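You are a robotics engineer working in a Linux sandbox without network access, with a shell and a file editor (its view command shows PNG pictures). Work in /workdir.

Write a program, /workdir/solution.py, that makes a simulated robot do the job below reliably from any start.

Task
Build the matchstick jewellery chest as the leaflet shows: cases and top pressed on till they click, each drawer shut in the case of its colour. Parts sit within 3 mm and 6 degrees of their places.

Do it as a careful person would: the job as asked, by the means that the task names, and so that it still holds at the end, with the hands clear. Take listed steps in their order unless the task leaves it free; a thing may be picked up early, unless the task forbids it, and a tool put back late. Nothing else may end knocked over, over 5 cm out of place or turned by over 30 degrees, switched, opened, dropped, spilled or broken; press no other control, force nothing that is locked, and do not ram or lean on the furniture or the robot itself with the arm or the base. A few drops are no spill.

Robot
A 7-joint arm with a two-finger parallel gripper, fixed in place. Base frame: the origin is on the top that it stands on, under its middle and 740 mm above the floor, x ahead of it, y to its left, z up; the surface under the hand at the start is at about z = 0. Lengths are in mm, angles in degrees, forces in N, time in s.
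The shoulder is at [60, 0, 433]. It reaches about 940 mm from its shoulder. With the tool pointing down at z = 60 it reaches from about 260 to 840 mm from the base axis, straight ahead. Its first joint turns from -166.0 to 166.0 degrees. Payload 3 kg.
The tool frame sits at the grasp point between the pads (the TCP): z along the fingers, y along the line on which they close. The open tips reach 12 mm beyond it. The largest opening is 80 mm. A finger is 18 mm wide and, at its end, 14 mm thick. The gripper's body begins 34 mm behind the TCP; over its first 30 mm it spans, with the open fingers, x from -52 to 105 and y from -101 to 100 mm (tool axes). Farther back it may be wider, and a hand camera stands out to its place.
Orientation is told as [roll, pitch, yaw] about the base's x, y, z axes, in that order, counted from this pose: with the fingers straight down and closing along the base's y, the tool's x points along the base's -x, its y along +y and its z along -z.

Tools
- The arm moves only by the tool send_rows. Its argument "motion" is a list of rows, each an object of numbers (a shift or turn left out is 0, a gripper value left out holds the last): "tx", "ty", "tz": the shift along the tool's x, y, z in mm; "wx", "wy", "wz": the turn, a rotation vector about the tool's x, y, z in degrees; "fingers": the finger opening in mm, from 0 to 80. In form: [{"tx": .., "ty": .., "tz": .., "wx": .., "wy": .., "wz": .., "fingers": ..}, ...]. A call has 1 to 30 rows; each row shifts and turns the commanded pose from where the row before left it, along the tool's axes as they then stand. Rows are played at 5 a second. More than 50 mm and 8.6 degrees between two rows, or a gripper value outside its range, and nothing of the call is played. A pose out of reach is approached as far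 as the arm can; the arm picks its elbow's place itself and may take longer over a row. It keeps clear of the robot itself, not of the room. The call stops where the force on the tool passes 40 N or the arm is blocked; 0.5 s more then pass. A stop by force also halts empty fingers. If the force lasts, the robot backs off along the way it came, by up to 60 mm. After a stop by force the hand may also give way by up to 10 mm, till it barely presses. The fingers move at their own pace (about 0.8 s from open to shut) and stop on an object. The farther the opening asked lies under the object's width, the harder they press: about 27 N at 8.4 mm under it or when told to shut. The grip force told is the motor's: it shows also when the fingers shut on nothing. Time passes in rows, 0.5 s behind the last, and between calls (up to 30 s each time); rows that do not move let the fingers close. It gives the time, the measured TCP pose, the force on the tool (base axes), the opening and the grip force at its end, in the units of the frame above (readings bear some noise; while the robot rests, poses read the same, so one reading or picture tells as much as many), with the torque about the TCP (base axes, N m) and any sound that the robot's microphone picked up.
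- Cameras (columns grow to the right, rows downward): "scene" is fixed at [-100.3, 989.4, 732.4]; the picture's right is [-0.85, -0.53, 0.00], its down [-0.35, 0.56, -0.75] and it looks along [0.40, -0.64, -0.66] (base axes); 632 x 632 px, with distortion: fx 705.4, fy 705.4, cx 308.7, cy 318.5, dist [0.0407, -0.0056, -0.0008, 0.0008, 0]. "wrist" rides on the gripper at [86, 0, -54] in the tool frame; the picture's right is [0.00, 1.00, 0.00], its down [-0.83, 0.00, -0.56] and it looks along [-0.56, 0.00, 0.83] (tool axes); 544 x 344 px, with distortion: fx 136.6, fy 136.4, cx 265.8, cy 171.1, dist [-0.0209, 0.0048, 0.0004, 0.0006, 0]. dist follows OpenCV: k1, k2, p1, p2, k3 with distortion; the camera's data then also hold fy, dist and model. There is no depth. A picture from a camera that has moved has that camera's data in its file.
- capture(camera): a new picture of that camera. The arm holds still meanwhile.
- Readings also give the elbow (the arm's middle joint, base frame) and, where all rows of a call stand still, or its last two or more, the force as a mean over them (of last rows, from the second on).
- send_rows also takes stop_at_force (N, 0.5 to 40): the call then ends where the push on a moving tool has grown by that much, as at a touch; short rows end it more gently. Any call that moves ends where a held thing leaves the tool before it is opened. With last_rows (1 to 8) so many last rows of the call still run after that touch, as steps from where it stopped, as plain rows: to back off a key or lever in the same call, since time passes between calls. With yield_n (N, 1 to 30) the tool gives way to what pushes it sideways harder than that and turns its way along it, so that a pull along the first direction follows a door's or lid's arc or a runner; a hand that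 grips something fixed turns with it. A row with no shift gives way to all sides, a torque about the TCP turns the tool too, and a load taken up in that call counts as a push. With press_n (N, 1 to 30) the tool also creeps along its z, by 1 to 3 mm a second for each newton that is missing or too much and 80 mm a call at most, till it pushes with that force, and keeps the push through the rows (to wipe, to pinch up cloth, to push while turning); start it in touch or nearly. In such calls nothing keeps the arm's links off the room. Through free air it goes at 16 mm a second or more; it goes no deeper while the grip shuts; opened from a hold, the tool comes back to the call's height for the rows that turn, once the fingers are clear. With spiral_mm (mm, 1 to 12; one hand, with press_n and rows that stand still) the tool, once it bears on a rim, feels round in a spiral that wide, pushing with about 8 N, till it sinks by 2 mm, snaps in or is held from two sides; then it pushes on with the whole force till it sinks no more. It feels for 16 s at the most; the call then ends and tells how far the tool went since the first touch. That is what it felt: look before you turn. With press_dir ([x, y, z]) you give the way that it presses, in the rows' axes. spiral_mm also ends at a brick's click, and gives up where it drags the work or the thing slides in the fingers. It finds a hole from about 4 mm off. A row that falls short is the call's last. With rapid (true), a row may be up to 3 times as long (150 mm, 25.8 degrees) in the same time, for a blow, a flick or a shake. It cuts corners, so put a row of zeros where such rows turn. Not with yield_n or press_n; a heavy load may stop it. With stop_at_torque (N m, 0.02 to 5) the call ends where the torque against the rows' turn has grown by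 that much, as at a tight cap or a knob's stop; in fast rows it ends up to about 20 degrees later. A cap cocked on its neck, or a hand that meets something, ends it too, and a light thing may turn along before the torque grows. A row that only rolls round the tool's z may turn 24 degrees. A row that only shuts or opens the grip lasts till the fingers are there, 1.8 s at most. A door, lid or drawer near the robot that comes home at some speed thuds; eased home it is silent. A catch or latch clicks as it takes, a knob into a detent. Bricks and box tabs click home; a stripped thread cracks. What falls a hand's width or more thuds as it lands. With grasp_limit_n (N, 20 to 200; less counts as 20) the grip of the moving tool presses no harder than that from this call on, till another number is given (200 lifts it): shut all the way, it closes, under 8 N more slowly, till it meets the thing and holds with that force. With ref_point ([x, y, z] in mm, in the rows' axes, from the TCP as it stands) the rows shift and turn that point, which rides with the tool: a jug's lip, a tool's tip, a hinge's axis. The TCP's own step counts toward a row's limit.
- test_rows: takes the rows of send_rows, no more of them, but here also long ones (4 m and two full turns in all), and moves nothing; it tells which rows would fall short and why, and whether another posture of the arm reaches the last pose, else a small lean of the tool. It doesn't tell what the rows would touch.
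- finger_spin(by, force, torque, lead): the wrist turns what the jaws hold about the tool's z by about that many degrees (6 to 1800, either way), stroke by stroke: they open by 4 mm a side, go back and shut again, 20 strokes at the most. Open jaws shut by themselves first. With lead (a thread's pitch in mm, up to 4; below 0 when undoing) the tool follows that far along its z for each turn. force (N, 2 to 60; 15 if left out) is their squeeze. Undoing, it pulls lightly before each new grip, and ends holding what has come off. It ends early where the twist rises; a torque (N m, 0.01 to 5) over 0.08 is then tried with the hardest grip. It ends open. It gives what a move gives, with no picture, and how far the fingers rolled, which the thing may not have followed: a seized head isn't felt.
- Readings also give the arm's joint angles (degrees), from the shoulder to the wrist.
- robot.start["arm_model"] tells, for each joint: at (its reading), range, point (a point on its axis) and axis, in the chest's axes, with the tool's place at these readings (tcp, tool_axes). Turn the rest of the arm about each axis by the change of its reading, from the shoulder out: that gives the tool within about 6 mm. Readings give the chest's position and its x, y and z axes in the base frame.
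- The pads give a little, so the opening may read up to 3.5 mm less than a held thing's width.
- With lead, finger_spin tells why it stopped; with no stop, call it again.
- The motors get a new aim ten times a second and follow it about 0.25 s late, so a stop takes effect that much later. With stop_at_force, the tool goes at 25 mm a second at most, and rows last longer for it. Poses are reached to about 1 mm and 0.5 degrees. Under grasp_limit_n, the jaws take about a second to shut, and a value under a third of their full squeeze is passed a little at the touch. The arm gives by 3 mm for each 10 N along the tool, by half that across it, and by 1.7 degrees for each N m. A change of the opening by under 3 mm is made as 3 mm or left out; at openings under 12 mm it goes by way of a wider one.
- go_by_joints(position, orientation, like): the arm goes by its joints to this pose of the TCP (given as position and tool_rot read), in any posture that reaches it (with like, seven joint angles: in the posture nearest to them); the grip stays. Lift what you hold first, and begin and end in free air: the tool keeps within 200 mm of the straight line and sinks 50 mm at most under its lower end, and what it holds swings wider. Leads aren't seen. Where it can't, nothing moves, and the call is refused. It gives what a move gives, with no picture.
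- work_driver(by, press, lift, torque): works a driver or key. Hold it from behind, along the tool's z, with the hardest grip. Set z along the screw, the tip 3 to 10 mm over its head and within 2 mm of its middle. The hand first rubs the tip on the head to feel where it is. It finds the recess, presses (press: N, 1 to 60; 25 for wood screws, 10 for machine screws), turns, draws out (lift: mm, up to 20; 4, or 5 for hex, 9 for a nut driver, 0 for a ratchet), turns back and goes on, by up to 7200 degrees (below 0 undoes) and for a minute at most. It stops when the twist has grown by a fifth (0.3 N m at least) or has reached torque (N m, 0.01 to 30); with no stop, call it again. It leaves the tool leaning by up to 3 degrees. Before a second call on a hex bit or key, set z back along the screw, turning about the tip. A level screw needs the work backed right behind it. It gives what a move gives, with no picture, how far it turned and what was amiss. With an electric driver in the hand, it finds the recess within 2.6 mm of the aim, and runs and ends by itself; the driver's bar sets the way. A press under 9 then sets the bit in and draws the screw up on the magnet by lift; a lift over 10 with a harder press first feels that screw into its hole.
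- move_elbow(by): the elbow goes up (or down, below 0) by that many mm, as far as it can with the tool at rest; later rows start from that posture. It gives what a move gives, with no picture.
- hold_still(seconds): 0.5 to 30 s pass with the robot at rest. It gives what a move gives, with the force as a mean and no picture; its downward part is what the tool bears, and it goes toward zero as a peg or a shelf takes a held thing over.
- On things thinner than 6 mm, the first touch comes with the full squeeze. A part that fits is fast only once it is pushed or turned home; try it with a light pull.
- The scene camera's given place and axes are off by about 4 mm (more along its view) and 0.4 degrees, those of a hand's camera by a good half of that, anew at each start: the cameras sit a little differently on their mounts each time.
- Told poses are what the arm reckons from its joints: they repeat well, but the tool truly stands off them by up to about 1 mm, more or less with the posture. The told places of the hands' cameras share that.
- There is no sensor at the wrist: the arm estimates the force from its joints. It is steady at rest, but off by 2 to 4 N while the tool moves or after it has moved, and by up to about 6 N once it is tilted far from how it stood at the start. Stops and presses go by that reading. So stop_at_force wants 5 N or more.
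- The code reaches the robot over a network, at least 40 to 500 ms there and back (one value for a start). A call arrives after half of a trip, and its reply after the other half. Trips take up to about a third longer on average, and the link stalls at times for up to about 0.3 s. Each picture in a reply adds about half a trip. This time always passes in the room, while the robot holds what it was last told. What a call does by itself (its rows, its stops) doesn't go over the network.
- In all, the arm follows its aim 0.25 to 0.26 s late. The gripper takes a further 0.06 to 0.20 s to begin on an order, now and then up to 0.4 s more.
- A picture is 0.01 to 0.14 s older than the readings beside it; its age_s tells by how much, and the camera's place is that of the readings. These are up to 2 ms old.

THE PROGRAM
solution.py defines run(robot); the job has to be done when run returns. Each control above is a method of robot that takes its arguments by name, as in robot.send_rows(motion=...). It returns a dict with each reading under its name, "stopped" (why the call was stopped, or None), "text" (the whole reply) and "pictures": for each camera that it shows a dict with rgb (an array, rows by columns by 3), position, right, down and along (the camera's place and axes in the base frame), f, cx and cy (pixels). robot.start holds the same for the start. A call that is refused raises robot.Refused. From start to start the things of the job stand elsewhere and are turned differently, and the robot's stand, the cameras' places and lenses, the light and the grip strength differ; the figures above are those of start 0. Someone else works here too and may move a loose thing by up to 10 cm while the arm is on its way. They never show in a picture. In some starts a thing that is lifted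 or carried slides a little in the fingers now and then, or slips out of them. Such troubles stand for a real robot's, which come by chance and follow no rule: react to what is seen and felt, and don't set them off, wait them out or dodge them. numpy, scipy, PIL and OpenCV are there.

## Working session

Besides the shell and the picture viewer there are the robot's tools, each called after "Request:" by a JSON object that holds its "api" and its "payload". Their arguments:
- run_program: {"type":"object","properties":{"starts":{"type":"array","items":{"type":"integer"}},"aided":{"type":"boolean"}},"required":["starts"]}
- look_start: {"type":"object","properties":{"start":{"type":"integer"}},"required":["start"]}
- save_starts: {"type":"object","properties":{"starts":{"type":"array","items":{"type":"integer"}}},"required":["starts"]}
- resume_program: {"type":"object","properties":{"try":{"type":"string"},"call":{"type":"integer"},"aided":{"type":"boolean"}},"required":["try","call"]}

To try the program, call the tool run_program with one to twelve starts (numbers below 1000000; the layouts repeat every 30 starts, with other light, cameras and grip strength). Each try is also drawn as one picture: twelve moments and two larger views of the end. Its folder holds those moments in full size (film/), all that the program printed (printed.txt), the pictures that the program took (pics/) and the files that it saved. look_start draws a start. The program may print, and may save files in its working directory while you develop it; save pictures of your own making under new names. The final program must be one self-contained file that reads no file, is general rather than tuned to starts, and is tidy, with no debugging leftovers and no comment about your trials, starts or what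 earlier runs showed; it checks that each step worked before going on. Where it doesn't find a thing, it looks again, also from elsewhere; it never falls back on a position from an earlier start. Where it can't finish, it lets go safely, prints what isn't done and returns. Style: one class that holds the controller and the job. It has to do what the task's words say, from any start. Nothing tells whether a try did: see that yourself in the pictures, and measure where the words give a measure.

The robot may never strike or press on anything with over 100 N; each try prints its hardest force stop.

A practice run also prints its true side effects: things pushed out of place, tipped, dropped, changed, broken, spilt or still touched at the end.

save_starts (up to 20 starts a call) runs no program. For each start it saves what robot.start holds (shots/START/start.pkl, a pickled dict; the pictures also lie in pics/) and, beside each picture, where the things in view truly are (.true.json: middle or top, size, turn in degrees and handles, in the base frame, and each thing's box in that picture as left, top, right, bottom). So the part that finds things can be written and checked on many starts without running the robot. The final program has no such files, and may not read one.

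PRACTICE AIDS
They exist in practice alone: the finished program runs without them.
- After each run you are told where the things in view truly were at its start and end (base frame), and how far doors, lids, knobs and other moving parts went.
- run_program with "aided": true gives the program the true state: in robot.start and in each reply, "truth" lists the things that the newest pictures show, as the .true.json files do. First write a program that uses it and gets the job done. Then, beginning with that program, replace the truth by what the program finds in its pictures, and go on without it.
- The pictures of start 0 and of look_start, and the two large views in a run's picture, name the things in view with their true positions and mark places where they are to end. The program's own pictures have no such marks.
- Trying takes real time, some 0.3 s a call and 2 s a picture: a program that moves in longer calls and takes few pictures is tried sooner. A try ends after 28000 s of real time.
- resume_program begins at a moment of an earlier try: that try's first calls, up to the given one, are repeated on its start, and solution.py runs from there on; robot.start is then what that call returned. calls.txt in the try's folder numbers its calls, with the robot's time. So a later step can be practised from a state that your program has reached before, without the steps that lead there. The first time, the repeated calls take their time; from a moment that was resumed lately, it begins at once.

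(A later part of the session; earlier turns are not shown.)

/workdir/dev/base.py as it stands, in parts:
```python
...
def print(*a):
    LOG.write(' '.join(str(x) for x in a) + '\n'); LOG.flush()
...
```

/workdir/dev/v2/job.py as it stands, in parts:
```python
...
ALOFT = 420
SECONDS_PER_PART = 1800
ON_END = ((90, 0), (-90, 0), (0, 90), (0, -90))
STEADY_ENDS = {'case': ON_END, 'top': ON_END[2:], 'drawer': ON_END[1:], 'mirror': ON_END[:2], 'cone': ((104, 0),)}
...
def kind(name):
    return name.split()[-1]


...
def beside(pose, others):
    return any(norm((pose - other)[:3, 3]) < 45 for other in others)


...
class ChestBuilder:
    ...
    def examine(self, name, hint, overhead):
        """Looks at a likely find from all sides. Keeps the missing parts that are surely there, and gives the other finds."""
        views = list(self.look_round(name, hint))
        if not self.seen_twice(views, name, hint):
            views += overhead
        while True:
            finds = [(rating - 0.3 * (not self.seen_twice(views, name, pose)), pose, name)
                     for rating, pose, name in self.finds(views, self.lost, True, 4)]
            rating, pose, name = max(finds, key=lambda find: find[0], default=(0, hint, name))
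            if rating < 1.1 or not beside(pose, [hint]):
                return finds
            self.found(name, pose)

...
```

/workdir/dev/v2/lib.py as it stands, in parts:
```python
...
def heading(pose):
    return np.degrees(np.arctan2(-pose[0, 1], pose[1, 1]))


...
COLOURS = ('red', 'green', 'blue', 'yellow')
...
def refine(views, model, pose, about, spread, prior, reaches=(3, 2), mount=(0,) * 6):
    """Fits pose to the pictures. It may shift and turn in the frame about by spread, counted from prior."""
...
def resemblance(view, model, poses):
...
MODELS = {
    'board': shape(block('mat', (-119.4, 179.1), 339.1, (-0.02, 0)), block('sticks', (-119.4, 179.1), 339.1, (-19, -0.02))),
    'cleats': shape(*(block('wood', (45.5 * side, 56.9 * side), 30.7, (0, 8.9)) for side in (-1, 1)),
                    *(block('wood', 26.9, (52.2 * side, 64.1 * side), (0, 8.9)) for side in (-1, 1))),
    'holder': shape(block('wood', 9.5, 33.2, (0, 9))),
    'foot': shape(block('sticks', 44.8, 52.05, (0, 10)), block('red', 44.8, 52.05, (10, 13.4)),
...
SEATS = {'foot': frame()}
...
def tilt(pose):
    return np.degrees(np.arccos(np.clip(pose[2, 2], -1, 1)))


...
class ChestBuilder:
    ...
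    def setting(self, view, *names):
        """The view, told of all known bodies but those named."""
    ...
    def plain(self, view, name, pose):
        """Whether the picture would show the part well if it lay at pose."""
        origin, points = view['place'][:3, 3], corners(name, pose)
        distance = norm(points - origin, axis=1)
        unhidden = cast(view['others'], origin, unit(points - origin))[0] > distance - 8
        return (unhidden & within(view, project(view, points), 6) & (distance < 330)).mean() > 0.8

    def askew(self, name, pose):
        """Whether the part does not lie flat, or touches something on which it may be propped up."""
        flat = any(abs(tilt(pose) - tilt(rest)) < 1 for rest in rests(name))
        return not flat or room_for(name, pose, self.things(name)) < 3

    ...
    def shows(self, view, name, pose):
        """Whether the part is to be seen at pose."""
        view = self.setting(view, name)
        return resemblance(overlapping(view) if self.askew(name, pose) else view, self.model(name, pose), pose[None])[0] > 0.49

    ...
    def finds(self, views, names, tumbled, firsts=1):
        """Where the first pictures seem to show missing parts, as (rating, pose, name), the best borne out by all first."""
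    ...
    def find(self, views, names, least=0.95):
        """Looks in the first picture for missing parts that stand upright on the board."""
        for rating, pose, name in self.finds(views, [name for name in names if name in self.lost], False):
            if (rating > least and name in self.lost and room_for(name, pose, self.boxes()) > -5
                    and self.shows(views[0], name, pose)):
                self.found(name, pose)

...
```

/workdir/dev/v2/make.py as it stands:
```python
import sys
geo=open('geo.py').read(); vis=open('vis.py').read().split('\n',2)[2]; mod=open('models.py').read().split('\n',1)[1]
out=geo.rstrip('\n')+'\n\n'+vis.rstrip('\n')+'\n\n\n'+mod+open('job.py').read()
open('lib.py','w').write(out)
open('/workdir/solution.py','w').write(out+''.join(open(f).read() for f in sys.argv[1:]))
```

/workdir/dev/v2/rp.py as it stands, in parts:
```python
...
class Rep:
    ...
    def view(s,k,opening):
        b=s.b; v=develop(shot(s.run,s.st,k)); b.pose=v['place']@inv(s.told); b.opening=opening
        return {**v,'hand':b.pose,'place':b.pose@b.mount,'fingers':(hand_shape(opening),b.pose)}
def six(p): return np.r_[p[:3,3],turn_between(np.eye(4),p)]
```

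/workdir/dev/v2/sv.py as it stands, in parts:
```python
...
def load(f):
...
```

View /workdir/runs/052_start1104/film.png

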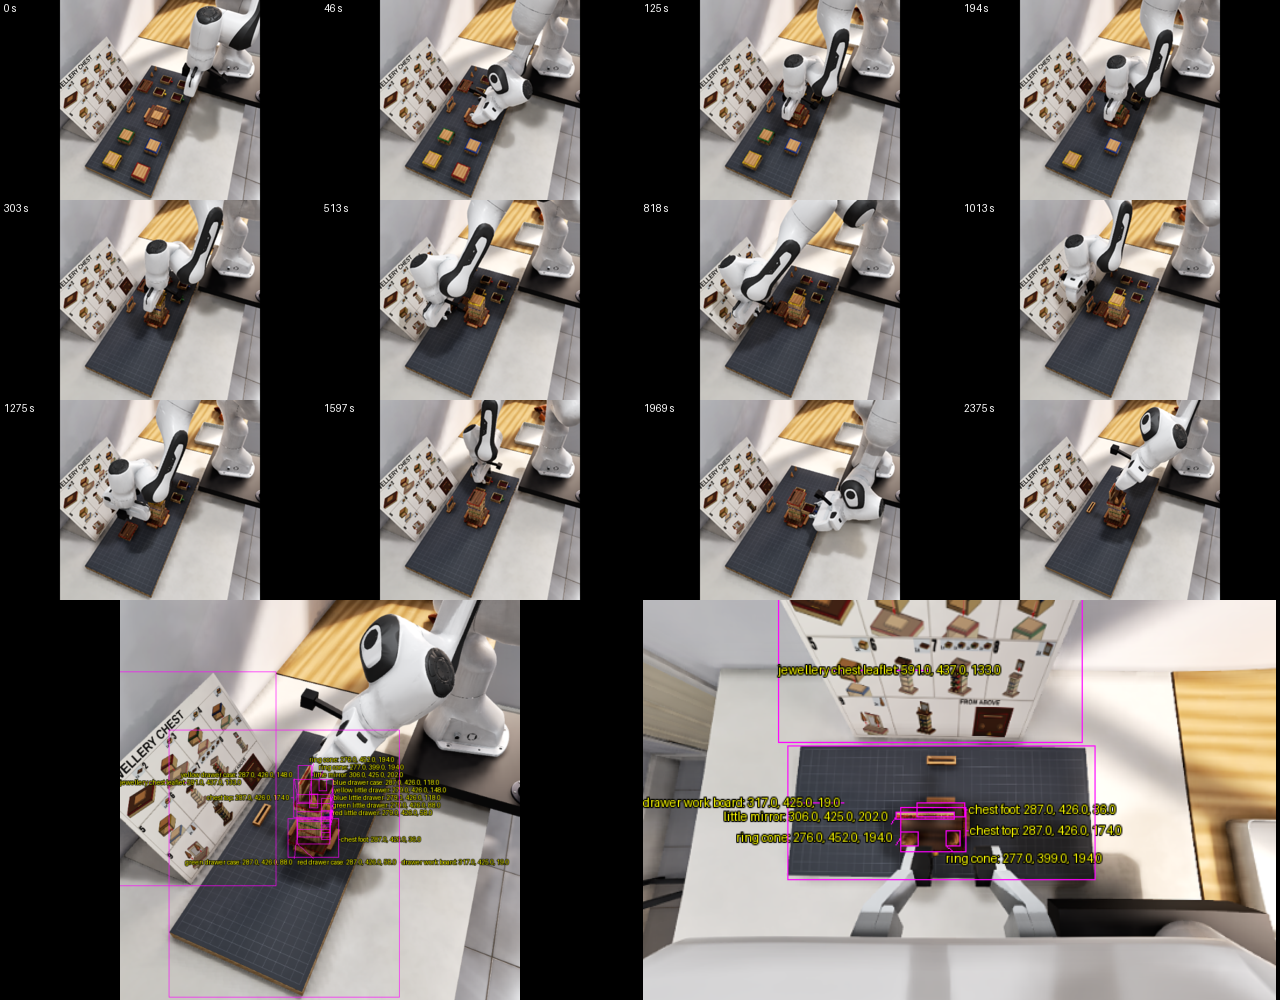

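```bash
cd /workdir/runs/052_start1104; ls pics | grep png | wc -l; grep capture calls.txt | awk '{printf "%d:#%s@%s ", NR, $1, $2} END {print ""}' | cut -c1-2600; ls pics | head -6; cat ../../dev/v2/pv.py
```

```text
156
1:#1@0.3 2:#5@12.6 3:#10@21.2 4:#14@28.0 5:#19@35.9 6:#24@44.7 7:#28@52.9 8:#32@60.9 9:#37@99.0 10:#42@106.7 11:#51@125.5 12:#56@134.7 13:#66@150.8 14:#71@159.4 15:#82@180.3 16:#86@187.9 17:#97@204.8 18:#102@213.6 19:#112@233.2 20:#116@241.0 21:#128@259.4 22:#134@270.7 23:#144@290.6 24:#148@298.5 25:#160@318.0 26:#165@329.7 27:#179@357.6 28:#184@372.8 29:#188@383.1 30:#193@391.7 31:#198@399.7 32:#203@431.8 33:#207@443.5 34:#212@458.1 35:#216@467.1 36:#221@476.5 37:#226@488.3 38:#231@521.9 39:#236@538.2 40:#240@545.0 41:#244@552.3 42:#248@558.9 43:#253@600.1 44:#258@611.8 45:#262@617.5 46:#266@623.2 47:#270@661.2 48:#274@674.9 49:#279@689.1 50:#284@703.0 51:#289@718.3 52:#295@733.7 53:#300@749.6 54:#304@756.2 55:#315@795.6 56:#320@810.4 57:#325@822.0 58:#330@830.0 59:#334@836.5 60:#338@864.9 61:#342@876.1 62:#346@884.2 63:#350@893.1 64:#355@904.5 65:#359@914.7 66:#363@945.9 67:#368@954.0 68:#372@964.0 69:#377@971.8 70:#382@1012.3 71:#386@1022.0 72:#391@1029.1 73:#396@1036.5 74:#400@1072.1 75:#404@1088.0 76:#409@1103.0 77:#414@1117.1 78:#418@1129.0 79:#424@1148.2 80:#429@1166.5 81:#443@1210.3 82:#447@1225.1 83:#451@1231.0 84:#455@1238.7 85:#459@1244.8 86:#463@1278.7 87:#467@1292.0 88:#472@1306.9 89:#476@1313.7 90:#480@1320.5 91:#485@1332.1 92:#489@1356.8 93:#494@1370.9 94:#498@1386.2 95:#502@1395.7 96:#506@1404.7 97:#510@1413.5 98:#514@1443.2 99:#519@1455.8 100:#523@1467.8 101:#527@1478.8 102:#533@1496.2 103:#537@1509.5 104:#541@1516.2 105:#546@1536.6 106:#555@1555.2 107:#559@1564.1 108:#575@1589.3 109:#580@1600.8 110:#592@1626.8 111:#602@1648.2 112:#613@1668.6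 113:#619@1682.0 114:#623@1694.1 115:#626@1705.3 116:#638@1734.2 117:#644@1759.1 118:#654@1787.9 119:#664@1806.7 120:#673@1823.9 121:#679@1837.2 122:#683@1847.6 123:#686@1856.3 124:#697@1881.3 125:#703@1899.0 126:#713@1922.2 127:#722@1942.1 128:#732@1960.4 129:#736@1969.6 130:#742@1982.8 131:#745@1991.7 132:#755@2014.8 133:#761@2032.7 134:#774@2059.8 135:#784@2081.2 136:#793@2098.8 137:#798@2109.5 138:#804@2122.5 139:#807@2131.0 140:#818@2154.9 141:#825@2173.4 142:#831@2184.4 143:#836@2194.9 144:#841@2204.7 145:#855@2225.7 146:#859@2230.5 147:#865@2244.8 148:#875@2268.1 149:#881@2279.5 150:#897@2304.0 151:#903@2318.6 152:#912@2338.5 153:#916@2346.8 154:#932@2370.2 
000_scene.json
000_scene.png
000_wrist.json
000_wrist.png
001_scene.json
001_scene.png
"""pv.py RUN START from to cols scale [crop]: montage of the program's pictures between two calls"""
import sys,glob,os,cv2,numpy as np
a=sys.argv+[None]*3
fs=sorted(glob.glob('/workdir/runs/%03d_start%s/pics/*_wrist.png'%(int(a[1]),a[2])),key=lambda f:int(os.path.basename(f).split('_')[0]))
sc=float(a[6]); ims=[]
for f in fs:
    k=int(os.path.basename(f).split('_')[0])
    if int(a[3])<=k<=int(a[4]):
        im=cv2.imread(f)
        if a[7]: x0,y0,x1,y1=eval(a[7]); im=im[y0:y1,x0:x1]
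        im=cv2.resize((255*(im/255)**.75).astype(np.uint8),None,fx=sc,fy=sc,interpolation=cv2.INTER_CUBIC)
        cv2.putText(im,str(k),(4,14),0,.5,(0,255,255),1); ims.append(im)
c=int(a[5])
while len(ims)%c: ims.append(ims[0]*0)
cv2.imwrite('/workdir/tmp/a.png',np.vstack([np.hstack(ims[i:i+c]) for i in range(0,len(ims),c)]))
```

```bash
cd /workdir/dev/v2; python - <<'E'
import cv2,numpy as np,glob,os
fs={int(os.path.basename(f).split('_')[0]):f for f in glob.glob('/workdir/runs/052_start1104/pics/*_wrist.png')}
print(sorted(fs)[:5],len(fs))
ims=[]
for k in (27,28,29,30,32,35,38,42,47,53,54,55,58,66,74,80,81,86,92,102):
    im=cv2.imread(fs[k])[20:300,92:452]
    im=(255*(im/255)**.75).astype(np.uint8); cv2.putText(im,str(k),(4,14),0,.5,(0,255,255),1); ims.append(im)
cv2.imwrite('/workdir/tmp/a.png',np.vstack([np.hstack(ims[i:i+4]) for i in range(0,len(ims),4)]))
E
```

```text
[0, 6, 13, 18, 24] 154Traceback (most recent call last):
  File "<stdin>", line 6, in <module>
KeyError: 27
```

View /workdir/tmp/a.png

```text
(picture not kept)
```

```bash
cd /workdir/dev/v2; python - <<'E'
import cv2,numpy as np,glob,os
fs=sorted(glob.glob('/workdir/runs/052_start1104/pics/*_wrist.png'),key=lambda f:int(os.path.basename(f).split('_')[0]))
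ims=[]
for k in (25,26,27,28,29,31,34,37,41,46,52,53,54,57,65,73,79,80,85,101):
    im=cv2.imread(fs[k])[20:300,92:452]
    im=(255*(im/255)**.75).astype(np.uint8); cv2.putText(im,str(k),(4,14),0,.5,(0,255,255),1); ims.append(im)
cv2.imwrite('/workdir/tmp/a.png',np.vstack([np.hstack(ims[i:i+4]) for i in range(0,len(ims),4)]))
E
```

```text
(no output)
```

View /workdir/tmp/a.png

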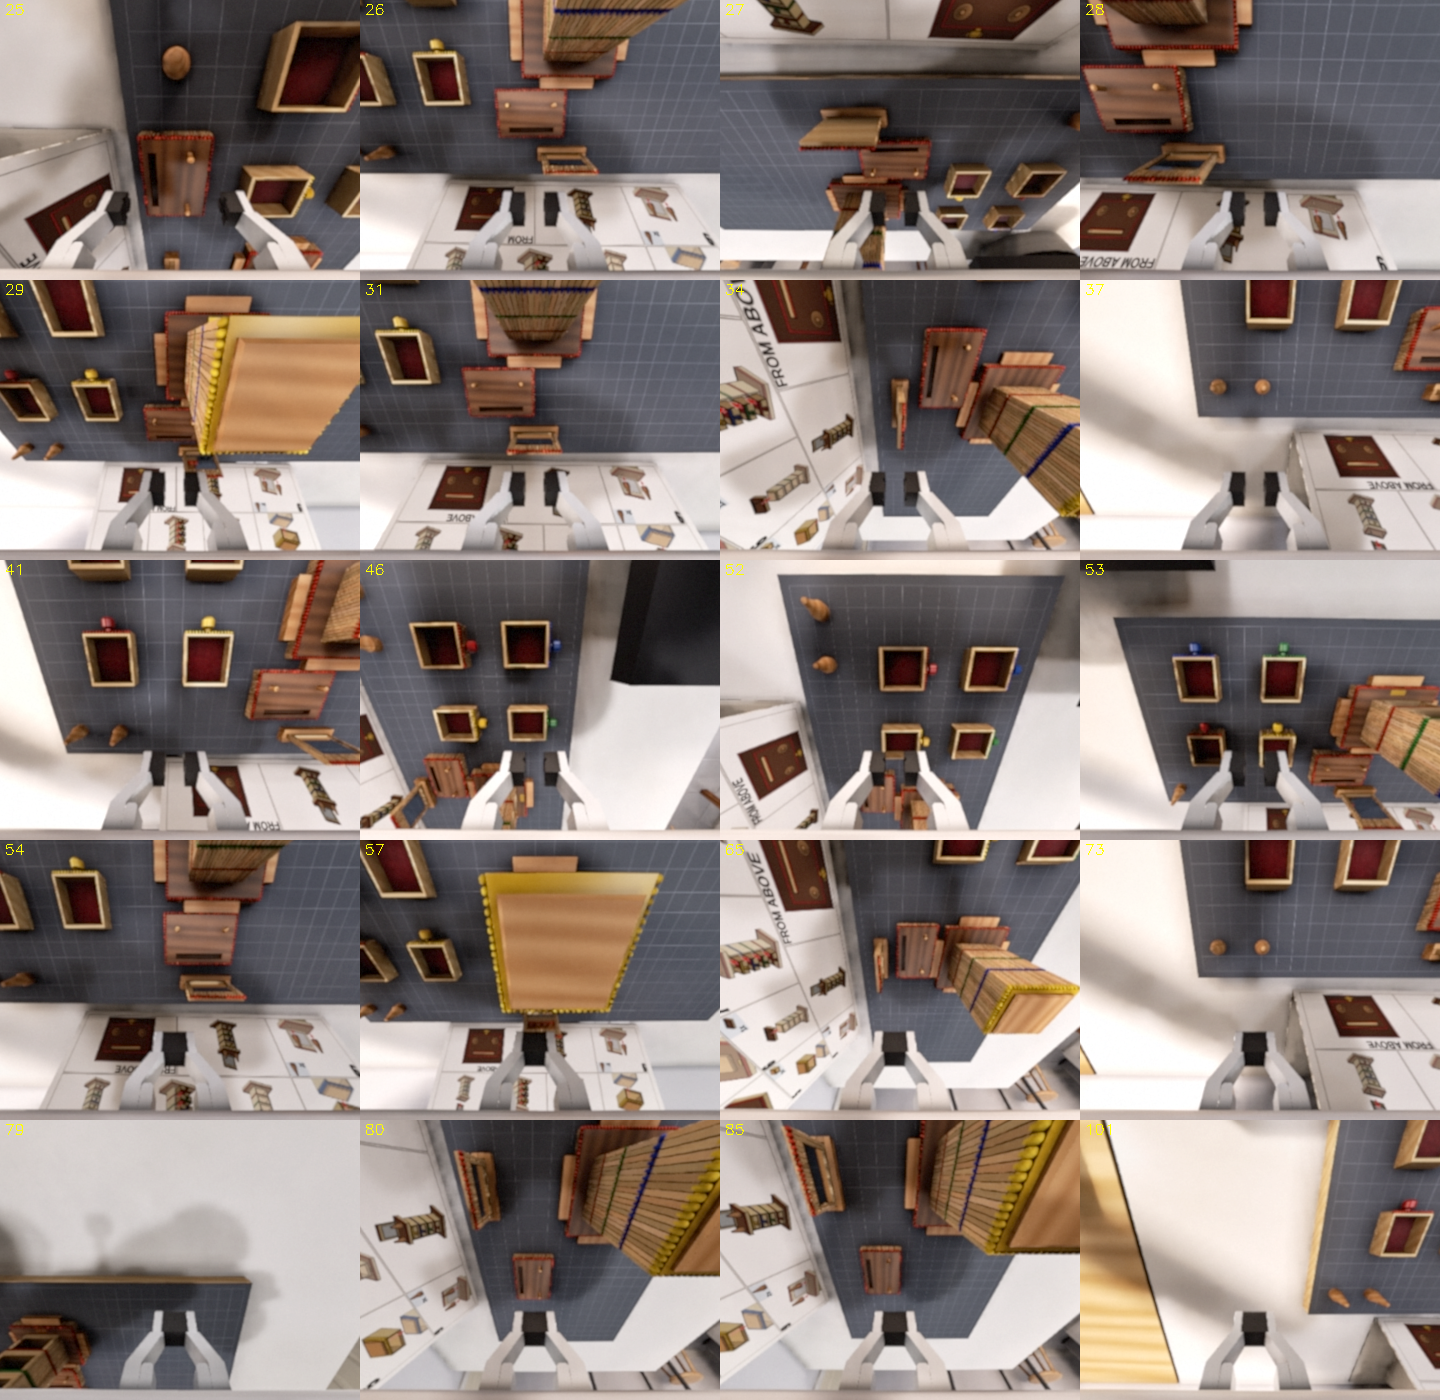

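```bash
cd /workdir/dev/v2; cat rp.py; cat ../../runs/052_start1104/pics/006_wrist.json | head -c 700
```

```text
"""offline replay of a clean run's pictures"""
import sys,glob,os,json,pickle,cv2,numpy as np
from lib import *
from sv import drawn,montage
np.set_printoptions(suppress=True,precision=1,linewidth=200)
ST=pickle.load(open('/workdir/shots/0/start.pkl','rb'))
def shot(run,start,k,cam='wrist'):
    f='/workdir/runs/%03d_start%s/pics/%03d_%s'%(run,start,k,cam)
    c=json.load(open(f+'.json')); c['rgb']=cv2.imread(f+'.png')[...,::-1].copy(); return c
def numbers(run,start): return sorted(int(os.path.basename(f).split('_')[0]) for f in glob.glob('/workdir/runs/%03d_start%s/pics/*_wrist.png'%(run,start)))
class Rep:
    def __init__(s,run,start):
        s.run,s.st=run,start; s.ks=numbers(run,start)
        class R: start=ST
        s.b=b=ChestBuilder(R()); s.told=b.mount.copy()
        v=among(develop(shot(run,start,1,'scene')),[])
        places = np.mgrid[-900:900:10, -900:900:10, BOARD_TOP:BOARD_TOP + 1].reshape(3, -1).T
        b.board=b.foot=spot_board(v, places[norm(places, axis=1) < 900], 0.45)
        o=1
        if b.board is None:
            o=2; b.board=b.foot=spot_board(among(develop(shot(run,start,s.ks[1])),[]), places[norm(places, axis=1) < 900], 0.45)
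        it=iter(s.ks[o:o+5]); b.travel=lambda g: True; b.picture=lambda: s.view(next(it),80)
        b.calibrate()
    def view(s,k,opening):
        b=s.b; v=develop(shot(s.run,s.st,k)); b.pose=v['place']@inv(s.told); b.opening=opening
        return {**v,'hand':b.pose,'place':b.pose@b.mount,'fingers':(hand_shape(opening),b.pose)}
def six(p): return np.r_[p[:3,3],turn_between(np.eye(4),p)]
{"position": [180.1, 427.8, 211.8], "right": [0.0064, 1.0, -0.002], "down": [0.829, -0.0042, 0.5592], "along": [0.5592, -0.0053, -0.829], "f": 136.6, "cx": 265.8, "cy": 171.1, "fy": 136.4, "dist": [-0.0209, 0.0048, 0.0004, 0.0006, 0], "model": "radial", "age_s": 0.015}
```

```bash
cd /workdir/dev/v2; export OMP_NUM_THREADS=1; cat > t57.py <<'E'
from rp import *
import lib
r=Rep(52,1104); b=r.b; ks=r.ks
b.lost=dict.fromkeys(list(SEATS)[1:],b.board)
views=[r.view(ks[i],80) for i in (7,6,5,4,3,2,1)]
parts=list(SEATS)
for names in (parts[1:-3], parts[-3:-2], parts[-2:]):
    for least, first in itertools.product((1.15, 0.95), range(len(views))):
        b.find(views[first:] + views[:first], names, least)
print('lost',list(b.lost))
for c in COLOURS: b.loose.pop(c+' case'); b.built.append(c+' case')
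b.lost['top']=b.loose.pop('top')
pickle.dump({k:v for k,v in b.__dict__.items() if k not in('robot','travel','picture')},open('s1104.pkl','wb'))
for rng,op in (((27,28,29,30),13),((55,56,57,58),0),((81,82,83,84),0)):
    vs=[r.view(ks[i],op) for i in rng]
    for v in vs:
        gone=[n for n,p in b.loose.items() if b.plain(b.setting(v,n),n,p) and not b.shows(v,n,p)]
        print('  gone',gone)
    f=b.finds(vs,b.lost,True,4)
    for rating,pose,name in f[:3]:
        kn=[b.setting(v) for v in vs]
        print(rng,'%.2f'%rating,six(inv(b.board)@pose),'askew',b.askew(name,pose),[b.plain(v,name,pose) for v in kn],np.array([100*resemblance(v,MODELS[name],pose[None])[0] for v in kn]),[round(refine([v],MODELS[name],pose,pose,(1,1,1,1,1,1),pose)['support'],2) for v in kn])
E
time python t57.py
```

```text
lost []
  gone []
  gone []
  gone []
  gone []
(27, 28, 29, 30) 1.02 [ 86.2 -42.    0.6  -0.    0.2  -0.2] askew True [np.True_, np.True_, np.False_, np.True_] [64.7 75.7 66.1 68.4] [np.float64(0.31), np.float64(0.4), np.float64(0.39), np.float64(0.39)]
(27, 28, 29, 30) 1.02 [ 86.3 -42.    0.6  -0.    0.   -0.2] askew True [np.True_, np.True_, np.False_, np.True_] [64.4 76.3 66.1 68.2] [np.float64(0.31), np.float64(0.4), np.float64(0.39), np.float64(0.39)]
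(27, 28, 29, 30) 1.01 [ 86.3 -42.    0.6  -0.1  -0.   -0.2] askew True [np.True_, np.True_, np.False_, np.True_] [61.6 76.1 66.  68.3] [np.float64(0.31), np.float64(0.4), np.float64(0.39), np.float64(0.39)]
  gone []
  gone []
  gone []
  gone []
(55, 56, 57, 58) 1.00 [ 86.9 -12.3   0.6  -0.2  -0.7  -0. ] askew True [np.True_, np.True_, np.False_, np.True_] [53.4 79.5 37.  66.3] [np.float64(0.27), np.float64(0.38), 0, np.float64(0.43)]
(55, 56, 57, 58) 1.00 [ 86.9 -12.3   0.6  -0.2  -0.6  -0. ] askew True [np.True_, np.True_, np.False_, np.True_] [53.4 79.4 37.  66.3] [np.float64(0.27), np.float64(0.38), 0, np.float64(0.43)]
(55, 56, 57, 58) 1.00 [ 86.8 -12.3   0.6  -0.2  -0.5  -0. ] askew True [np.True_, np.True_, np.False_, np.True_] [53.4 79.8 37.  66.3] [np.float64(0.27), np.float64(0.38), 0, np.float64(0.43)]
  gone []
  gone []
  gone []
  gone []
(81, 82, 83, 84) 1.07 [ 88.9 127.    0.4   0.    0.   -0.2] askew False [np.True_, np.True_, np.True_, np.True_] [71.3 70.7 77.9 69. ] [np.float64(0.34), np.float64(0.31), np.float64(0.37), np.float64(0.39)]
(81, 82, 83, 84) 1.07 [ 88.9 127.    0.4   0.    0.   -0.2] askew False [np.True_, np.True_, np.True_, np.True_] [71.1 70.7 77.9 69. ] [np.float64(0.34), np.float64(0.31), np.float64(0.37), np.float64(0.39)]
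(81, 82, 83, 84) 1.07 [ 88.9 127.    0.4   0.    0.   -0.2] askew False [np.True_, np.True_, np.True_, np.True_] [71.3 70.7 77.9 69. ] [np.float64(0.34), np.float64(0.31), np.float64(0.37), np.float64(0.39)]
real	1m52.361s
user	1m49.931s
sys	0m1.673s
```

```bash
cd /workdir/runs; for k in top case drawer mirror cone; do echo "== $k: true / bad"; grep -h "FOUND" 04*/log.txt 03[6-9]*/log.txt 05*/log.txt 2>/dev/null | grep -E " $k " | grep -v BAD | awk '{print $NF}' | grep -E '^[0-9.]+$' | sort -n | tr '\n' ' ' | cut -c1-330; echo; grep -h "FOUND" 04*/log.txt 03[6-9]*/log.txt 2>/dev/null | grep -E " $k " | grep BAD | awk '{print $NF}' | sort -n | tr '\n' ' '| cut -c1-300; echo; done
cd /workdir/dev/v2; export OMP_NUM_THREADS=1; cat > t58.py <<'E'
from rp import *
r=Rep(52,1104); b=r.b; ks=r.ks
b.__dict__.update(pickle.load(open('s1104.pkl','rb')))
for i in range(26,53,3):
    vs=[r.view(ks[j],13) for j in range(i,i+4)]
    f=b.finds(vs,b.lost,True,2)
    true=[x[0] for x in f if norm((inv(b.board)@x[1])[:3,3]-(86,-42,0))<5 and tilt(x[1])<5 and abs(heading(x[1])-heading(b.board))<10]
    near=[x[0] for x in f if norm((inv(b.board)@x[1])[:3,3]-(86,-42,0))<45 and x[0] not in true]
    far=[x[0] for x in f if x[0] not in true+near]
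    print(i,*('%.2f'%max(l,default=0) for l in (true,near,far)))
E
time python t58.py
```

```text
== top: true / bad
0.94 0.94 0.97 0.98 1.00 1.03 1.03 1.03 1.08 1.09 1.10 1.11 1.12 1.15 1.15 1.24 1.27 1.28 1.31 1.31 1.32 1.34 1.36 

0.95 0.99 

== case: true / bad
1.05 1.07 1.08 1.11 1.13 1.13 1.13 1.13 1.14 1.14 1.16 1.17 1.19 1.19 1.23 1.24 1.26 1.27 1.27 1.27 1.28 1.29 1.29 1.29 1.32 1.35 1.35 1.37 1.39 

0.99 1.01 1.04 1.21 

== drawer: true / bad
1.09 1.13 1.14 1.16 1.17 1.20 1.20 1.20 1.22 1.23 1.23 1.24 1.24 1.24 1.30 1.30 1.31 1.32 1.34 1.37 1.39 1.39 1.39 1.39 1.39 1.40 1.40 1.41 1.41 1.42 1.42 1.42 1.44 1.45 1.45 1.48 1.50 


== mirror: true / bad
0.99 1.09 1.11 1.12 1.12 1.13 1.13 1.14 1.14 1.14 1.16 1.17 1.20 1.20 1.20 1.20 1.21 1.21 1.22 1.27 1.27 1.28 1.29 1.31 1.32 1.32 1.32 1.34 1.37 1.39 

0.91 0.91 0.92 0.92 0.99 1.02 1.05 1.13 1.23 1.26 1.30 

== cone: true / bad
1.14 1.15 1.15 1.16 1.16 1.18 1.19 1.20 1.20 1.20 1.20 1.21 1.21 1.21 1.22 1.22 1.22 1.22 1.22 1.22 1.23 1.23 1.24 1.24 1.25 1.25 1.25 1.25 1.25 1.26 1.26 1.27 1.28 1.28 1.29 1.29 1.30 1.30 1.31 1.31 1.32 1.32 1.32 1.32 1.33 1.33 1.33 1.34 1.34 1.34 1.35 1.35 1.36 1.36 1.36 1.36 1.37 1.37 1.37 1.37 1.37 1.37 1.38 1.38 1.39 1.39 

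1.23 1.28 1.29 1.41 1.42 

26 1.08 0.85 0.50
29 1.04 0.86 0.89
32 0.90 0.65 0.68
35 0.92 0.72 0.48
38 0.99 0.78 0.46
41 0.99 0.77 0.53
44 0.98 0.84 0.56
47 0.00 0.00 0.71
50 0.00 0.00 0.37
real	1m56.024s
user	1m52.585s
sys	0m2.882s
```

```bash
cd /workdir/runs; grep "FOUND" 04*/log.txt 03[6-9]*/log.txt | grep " top " | grep BAD | cut -c1-200
```

```text
041_start1028/log.txt:  FOUND 80 top [85.9  1.1 25.8] BAD [0.3 3.5 3.1] a1 t165/165 0.95
043_start249/log.txt:  FOUND 47 top [ 74.9 -24.9  26. ] BAD [ 6.   0.7 -0.6] a180 t173/173 0.99
```

```bash
cd /workdir/dev/v2; python - <<'E'
s=open('job.py').read()
s=s.replace("SECONDS_PER_PART = 1800\n","SECONDS_PER_PART = 3000\n# The rating from which a find is sure: the top stands out less from the board than the other parts do.\nSURE = {'case': 1.1, 'top': 1, 'drawer': 1.1, 'mirror': 1.1, 'cone': 1.1}\n")
assert s.count("if rating < 1.1 or not beside(pose, [hint]):")==1
s=s.replace("if rating < 1.1 or not beside(pose, [hint]):","if rating < SURE[kind(name)] or not beside(pose, [hint]):")
open('job.py','w').write(s)
E
python make.py; diff /workdir/dev/solution_051.py /workdir/solution.py; cp /workdir/solution.py /workdir/dev/solution_053.py
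```

```text
548c548,550
< SECONDS_PER_PART = 1800
---
> SECONDS_PER_PART = 3000
> # The rating from which a find is sure: the top stands out less from the board than the other parts do.
> SURE = {'case': 1.1, 'top': 1, 'drawer': 1.1, 'mirror': 1.1, 'cone': 1.1}
1123c1125
<             if rating < 1.1 or not beside(pose, [hint]):
---
>             if rating < SURE[kind(name)] or not beside(pose, [hint]):
```

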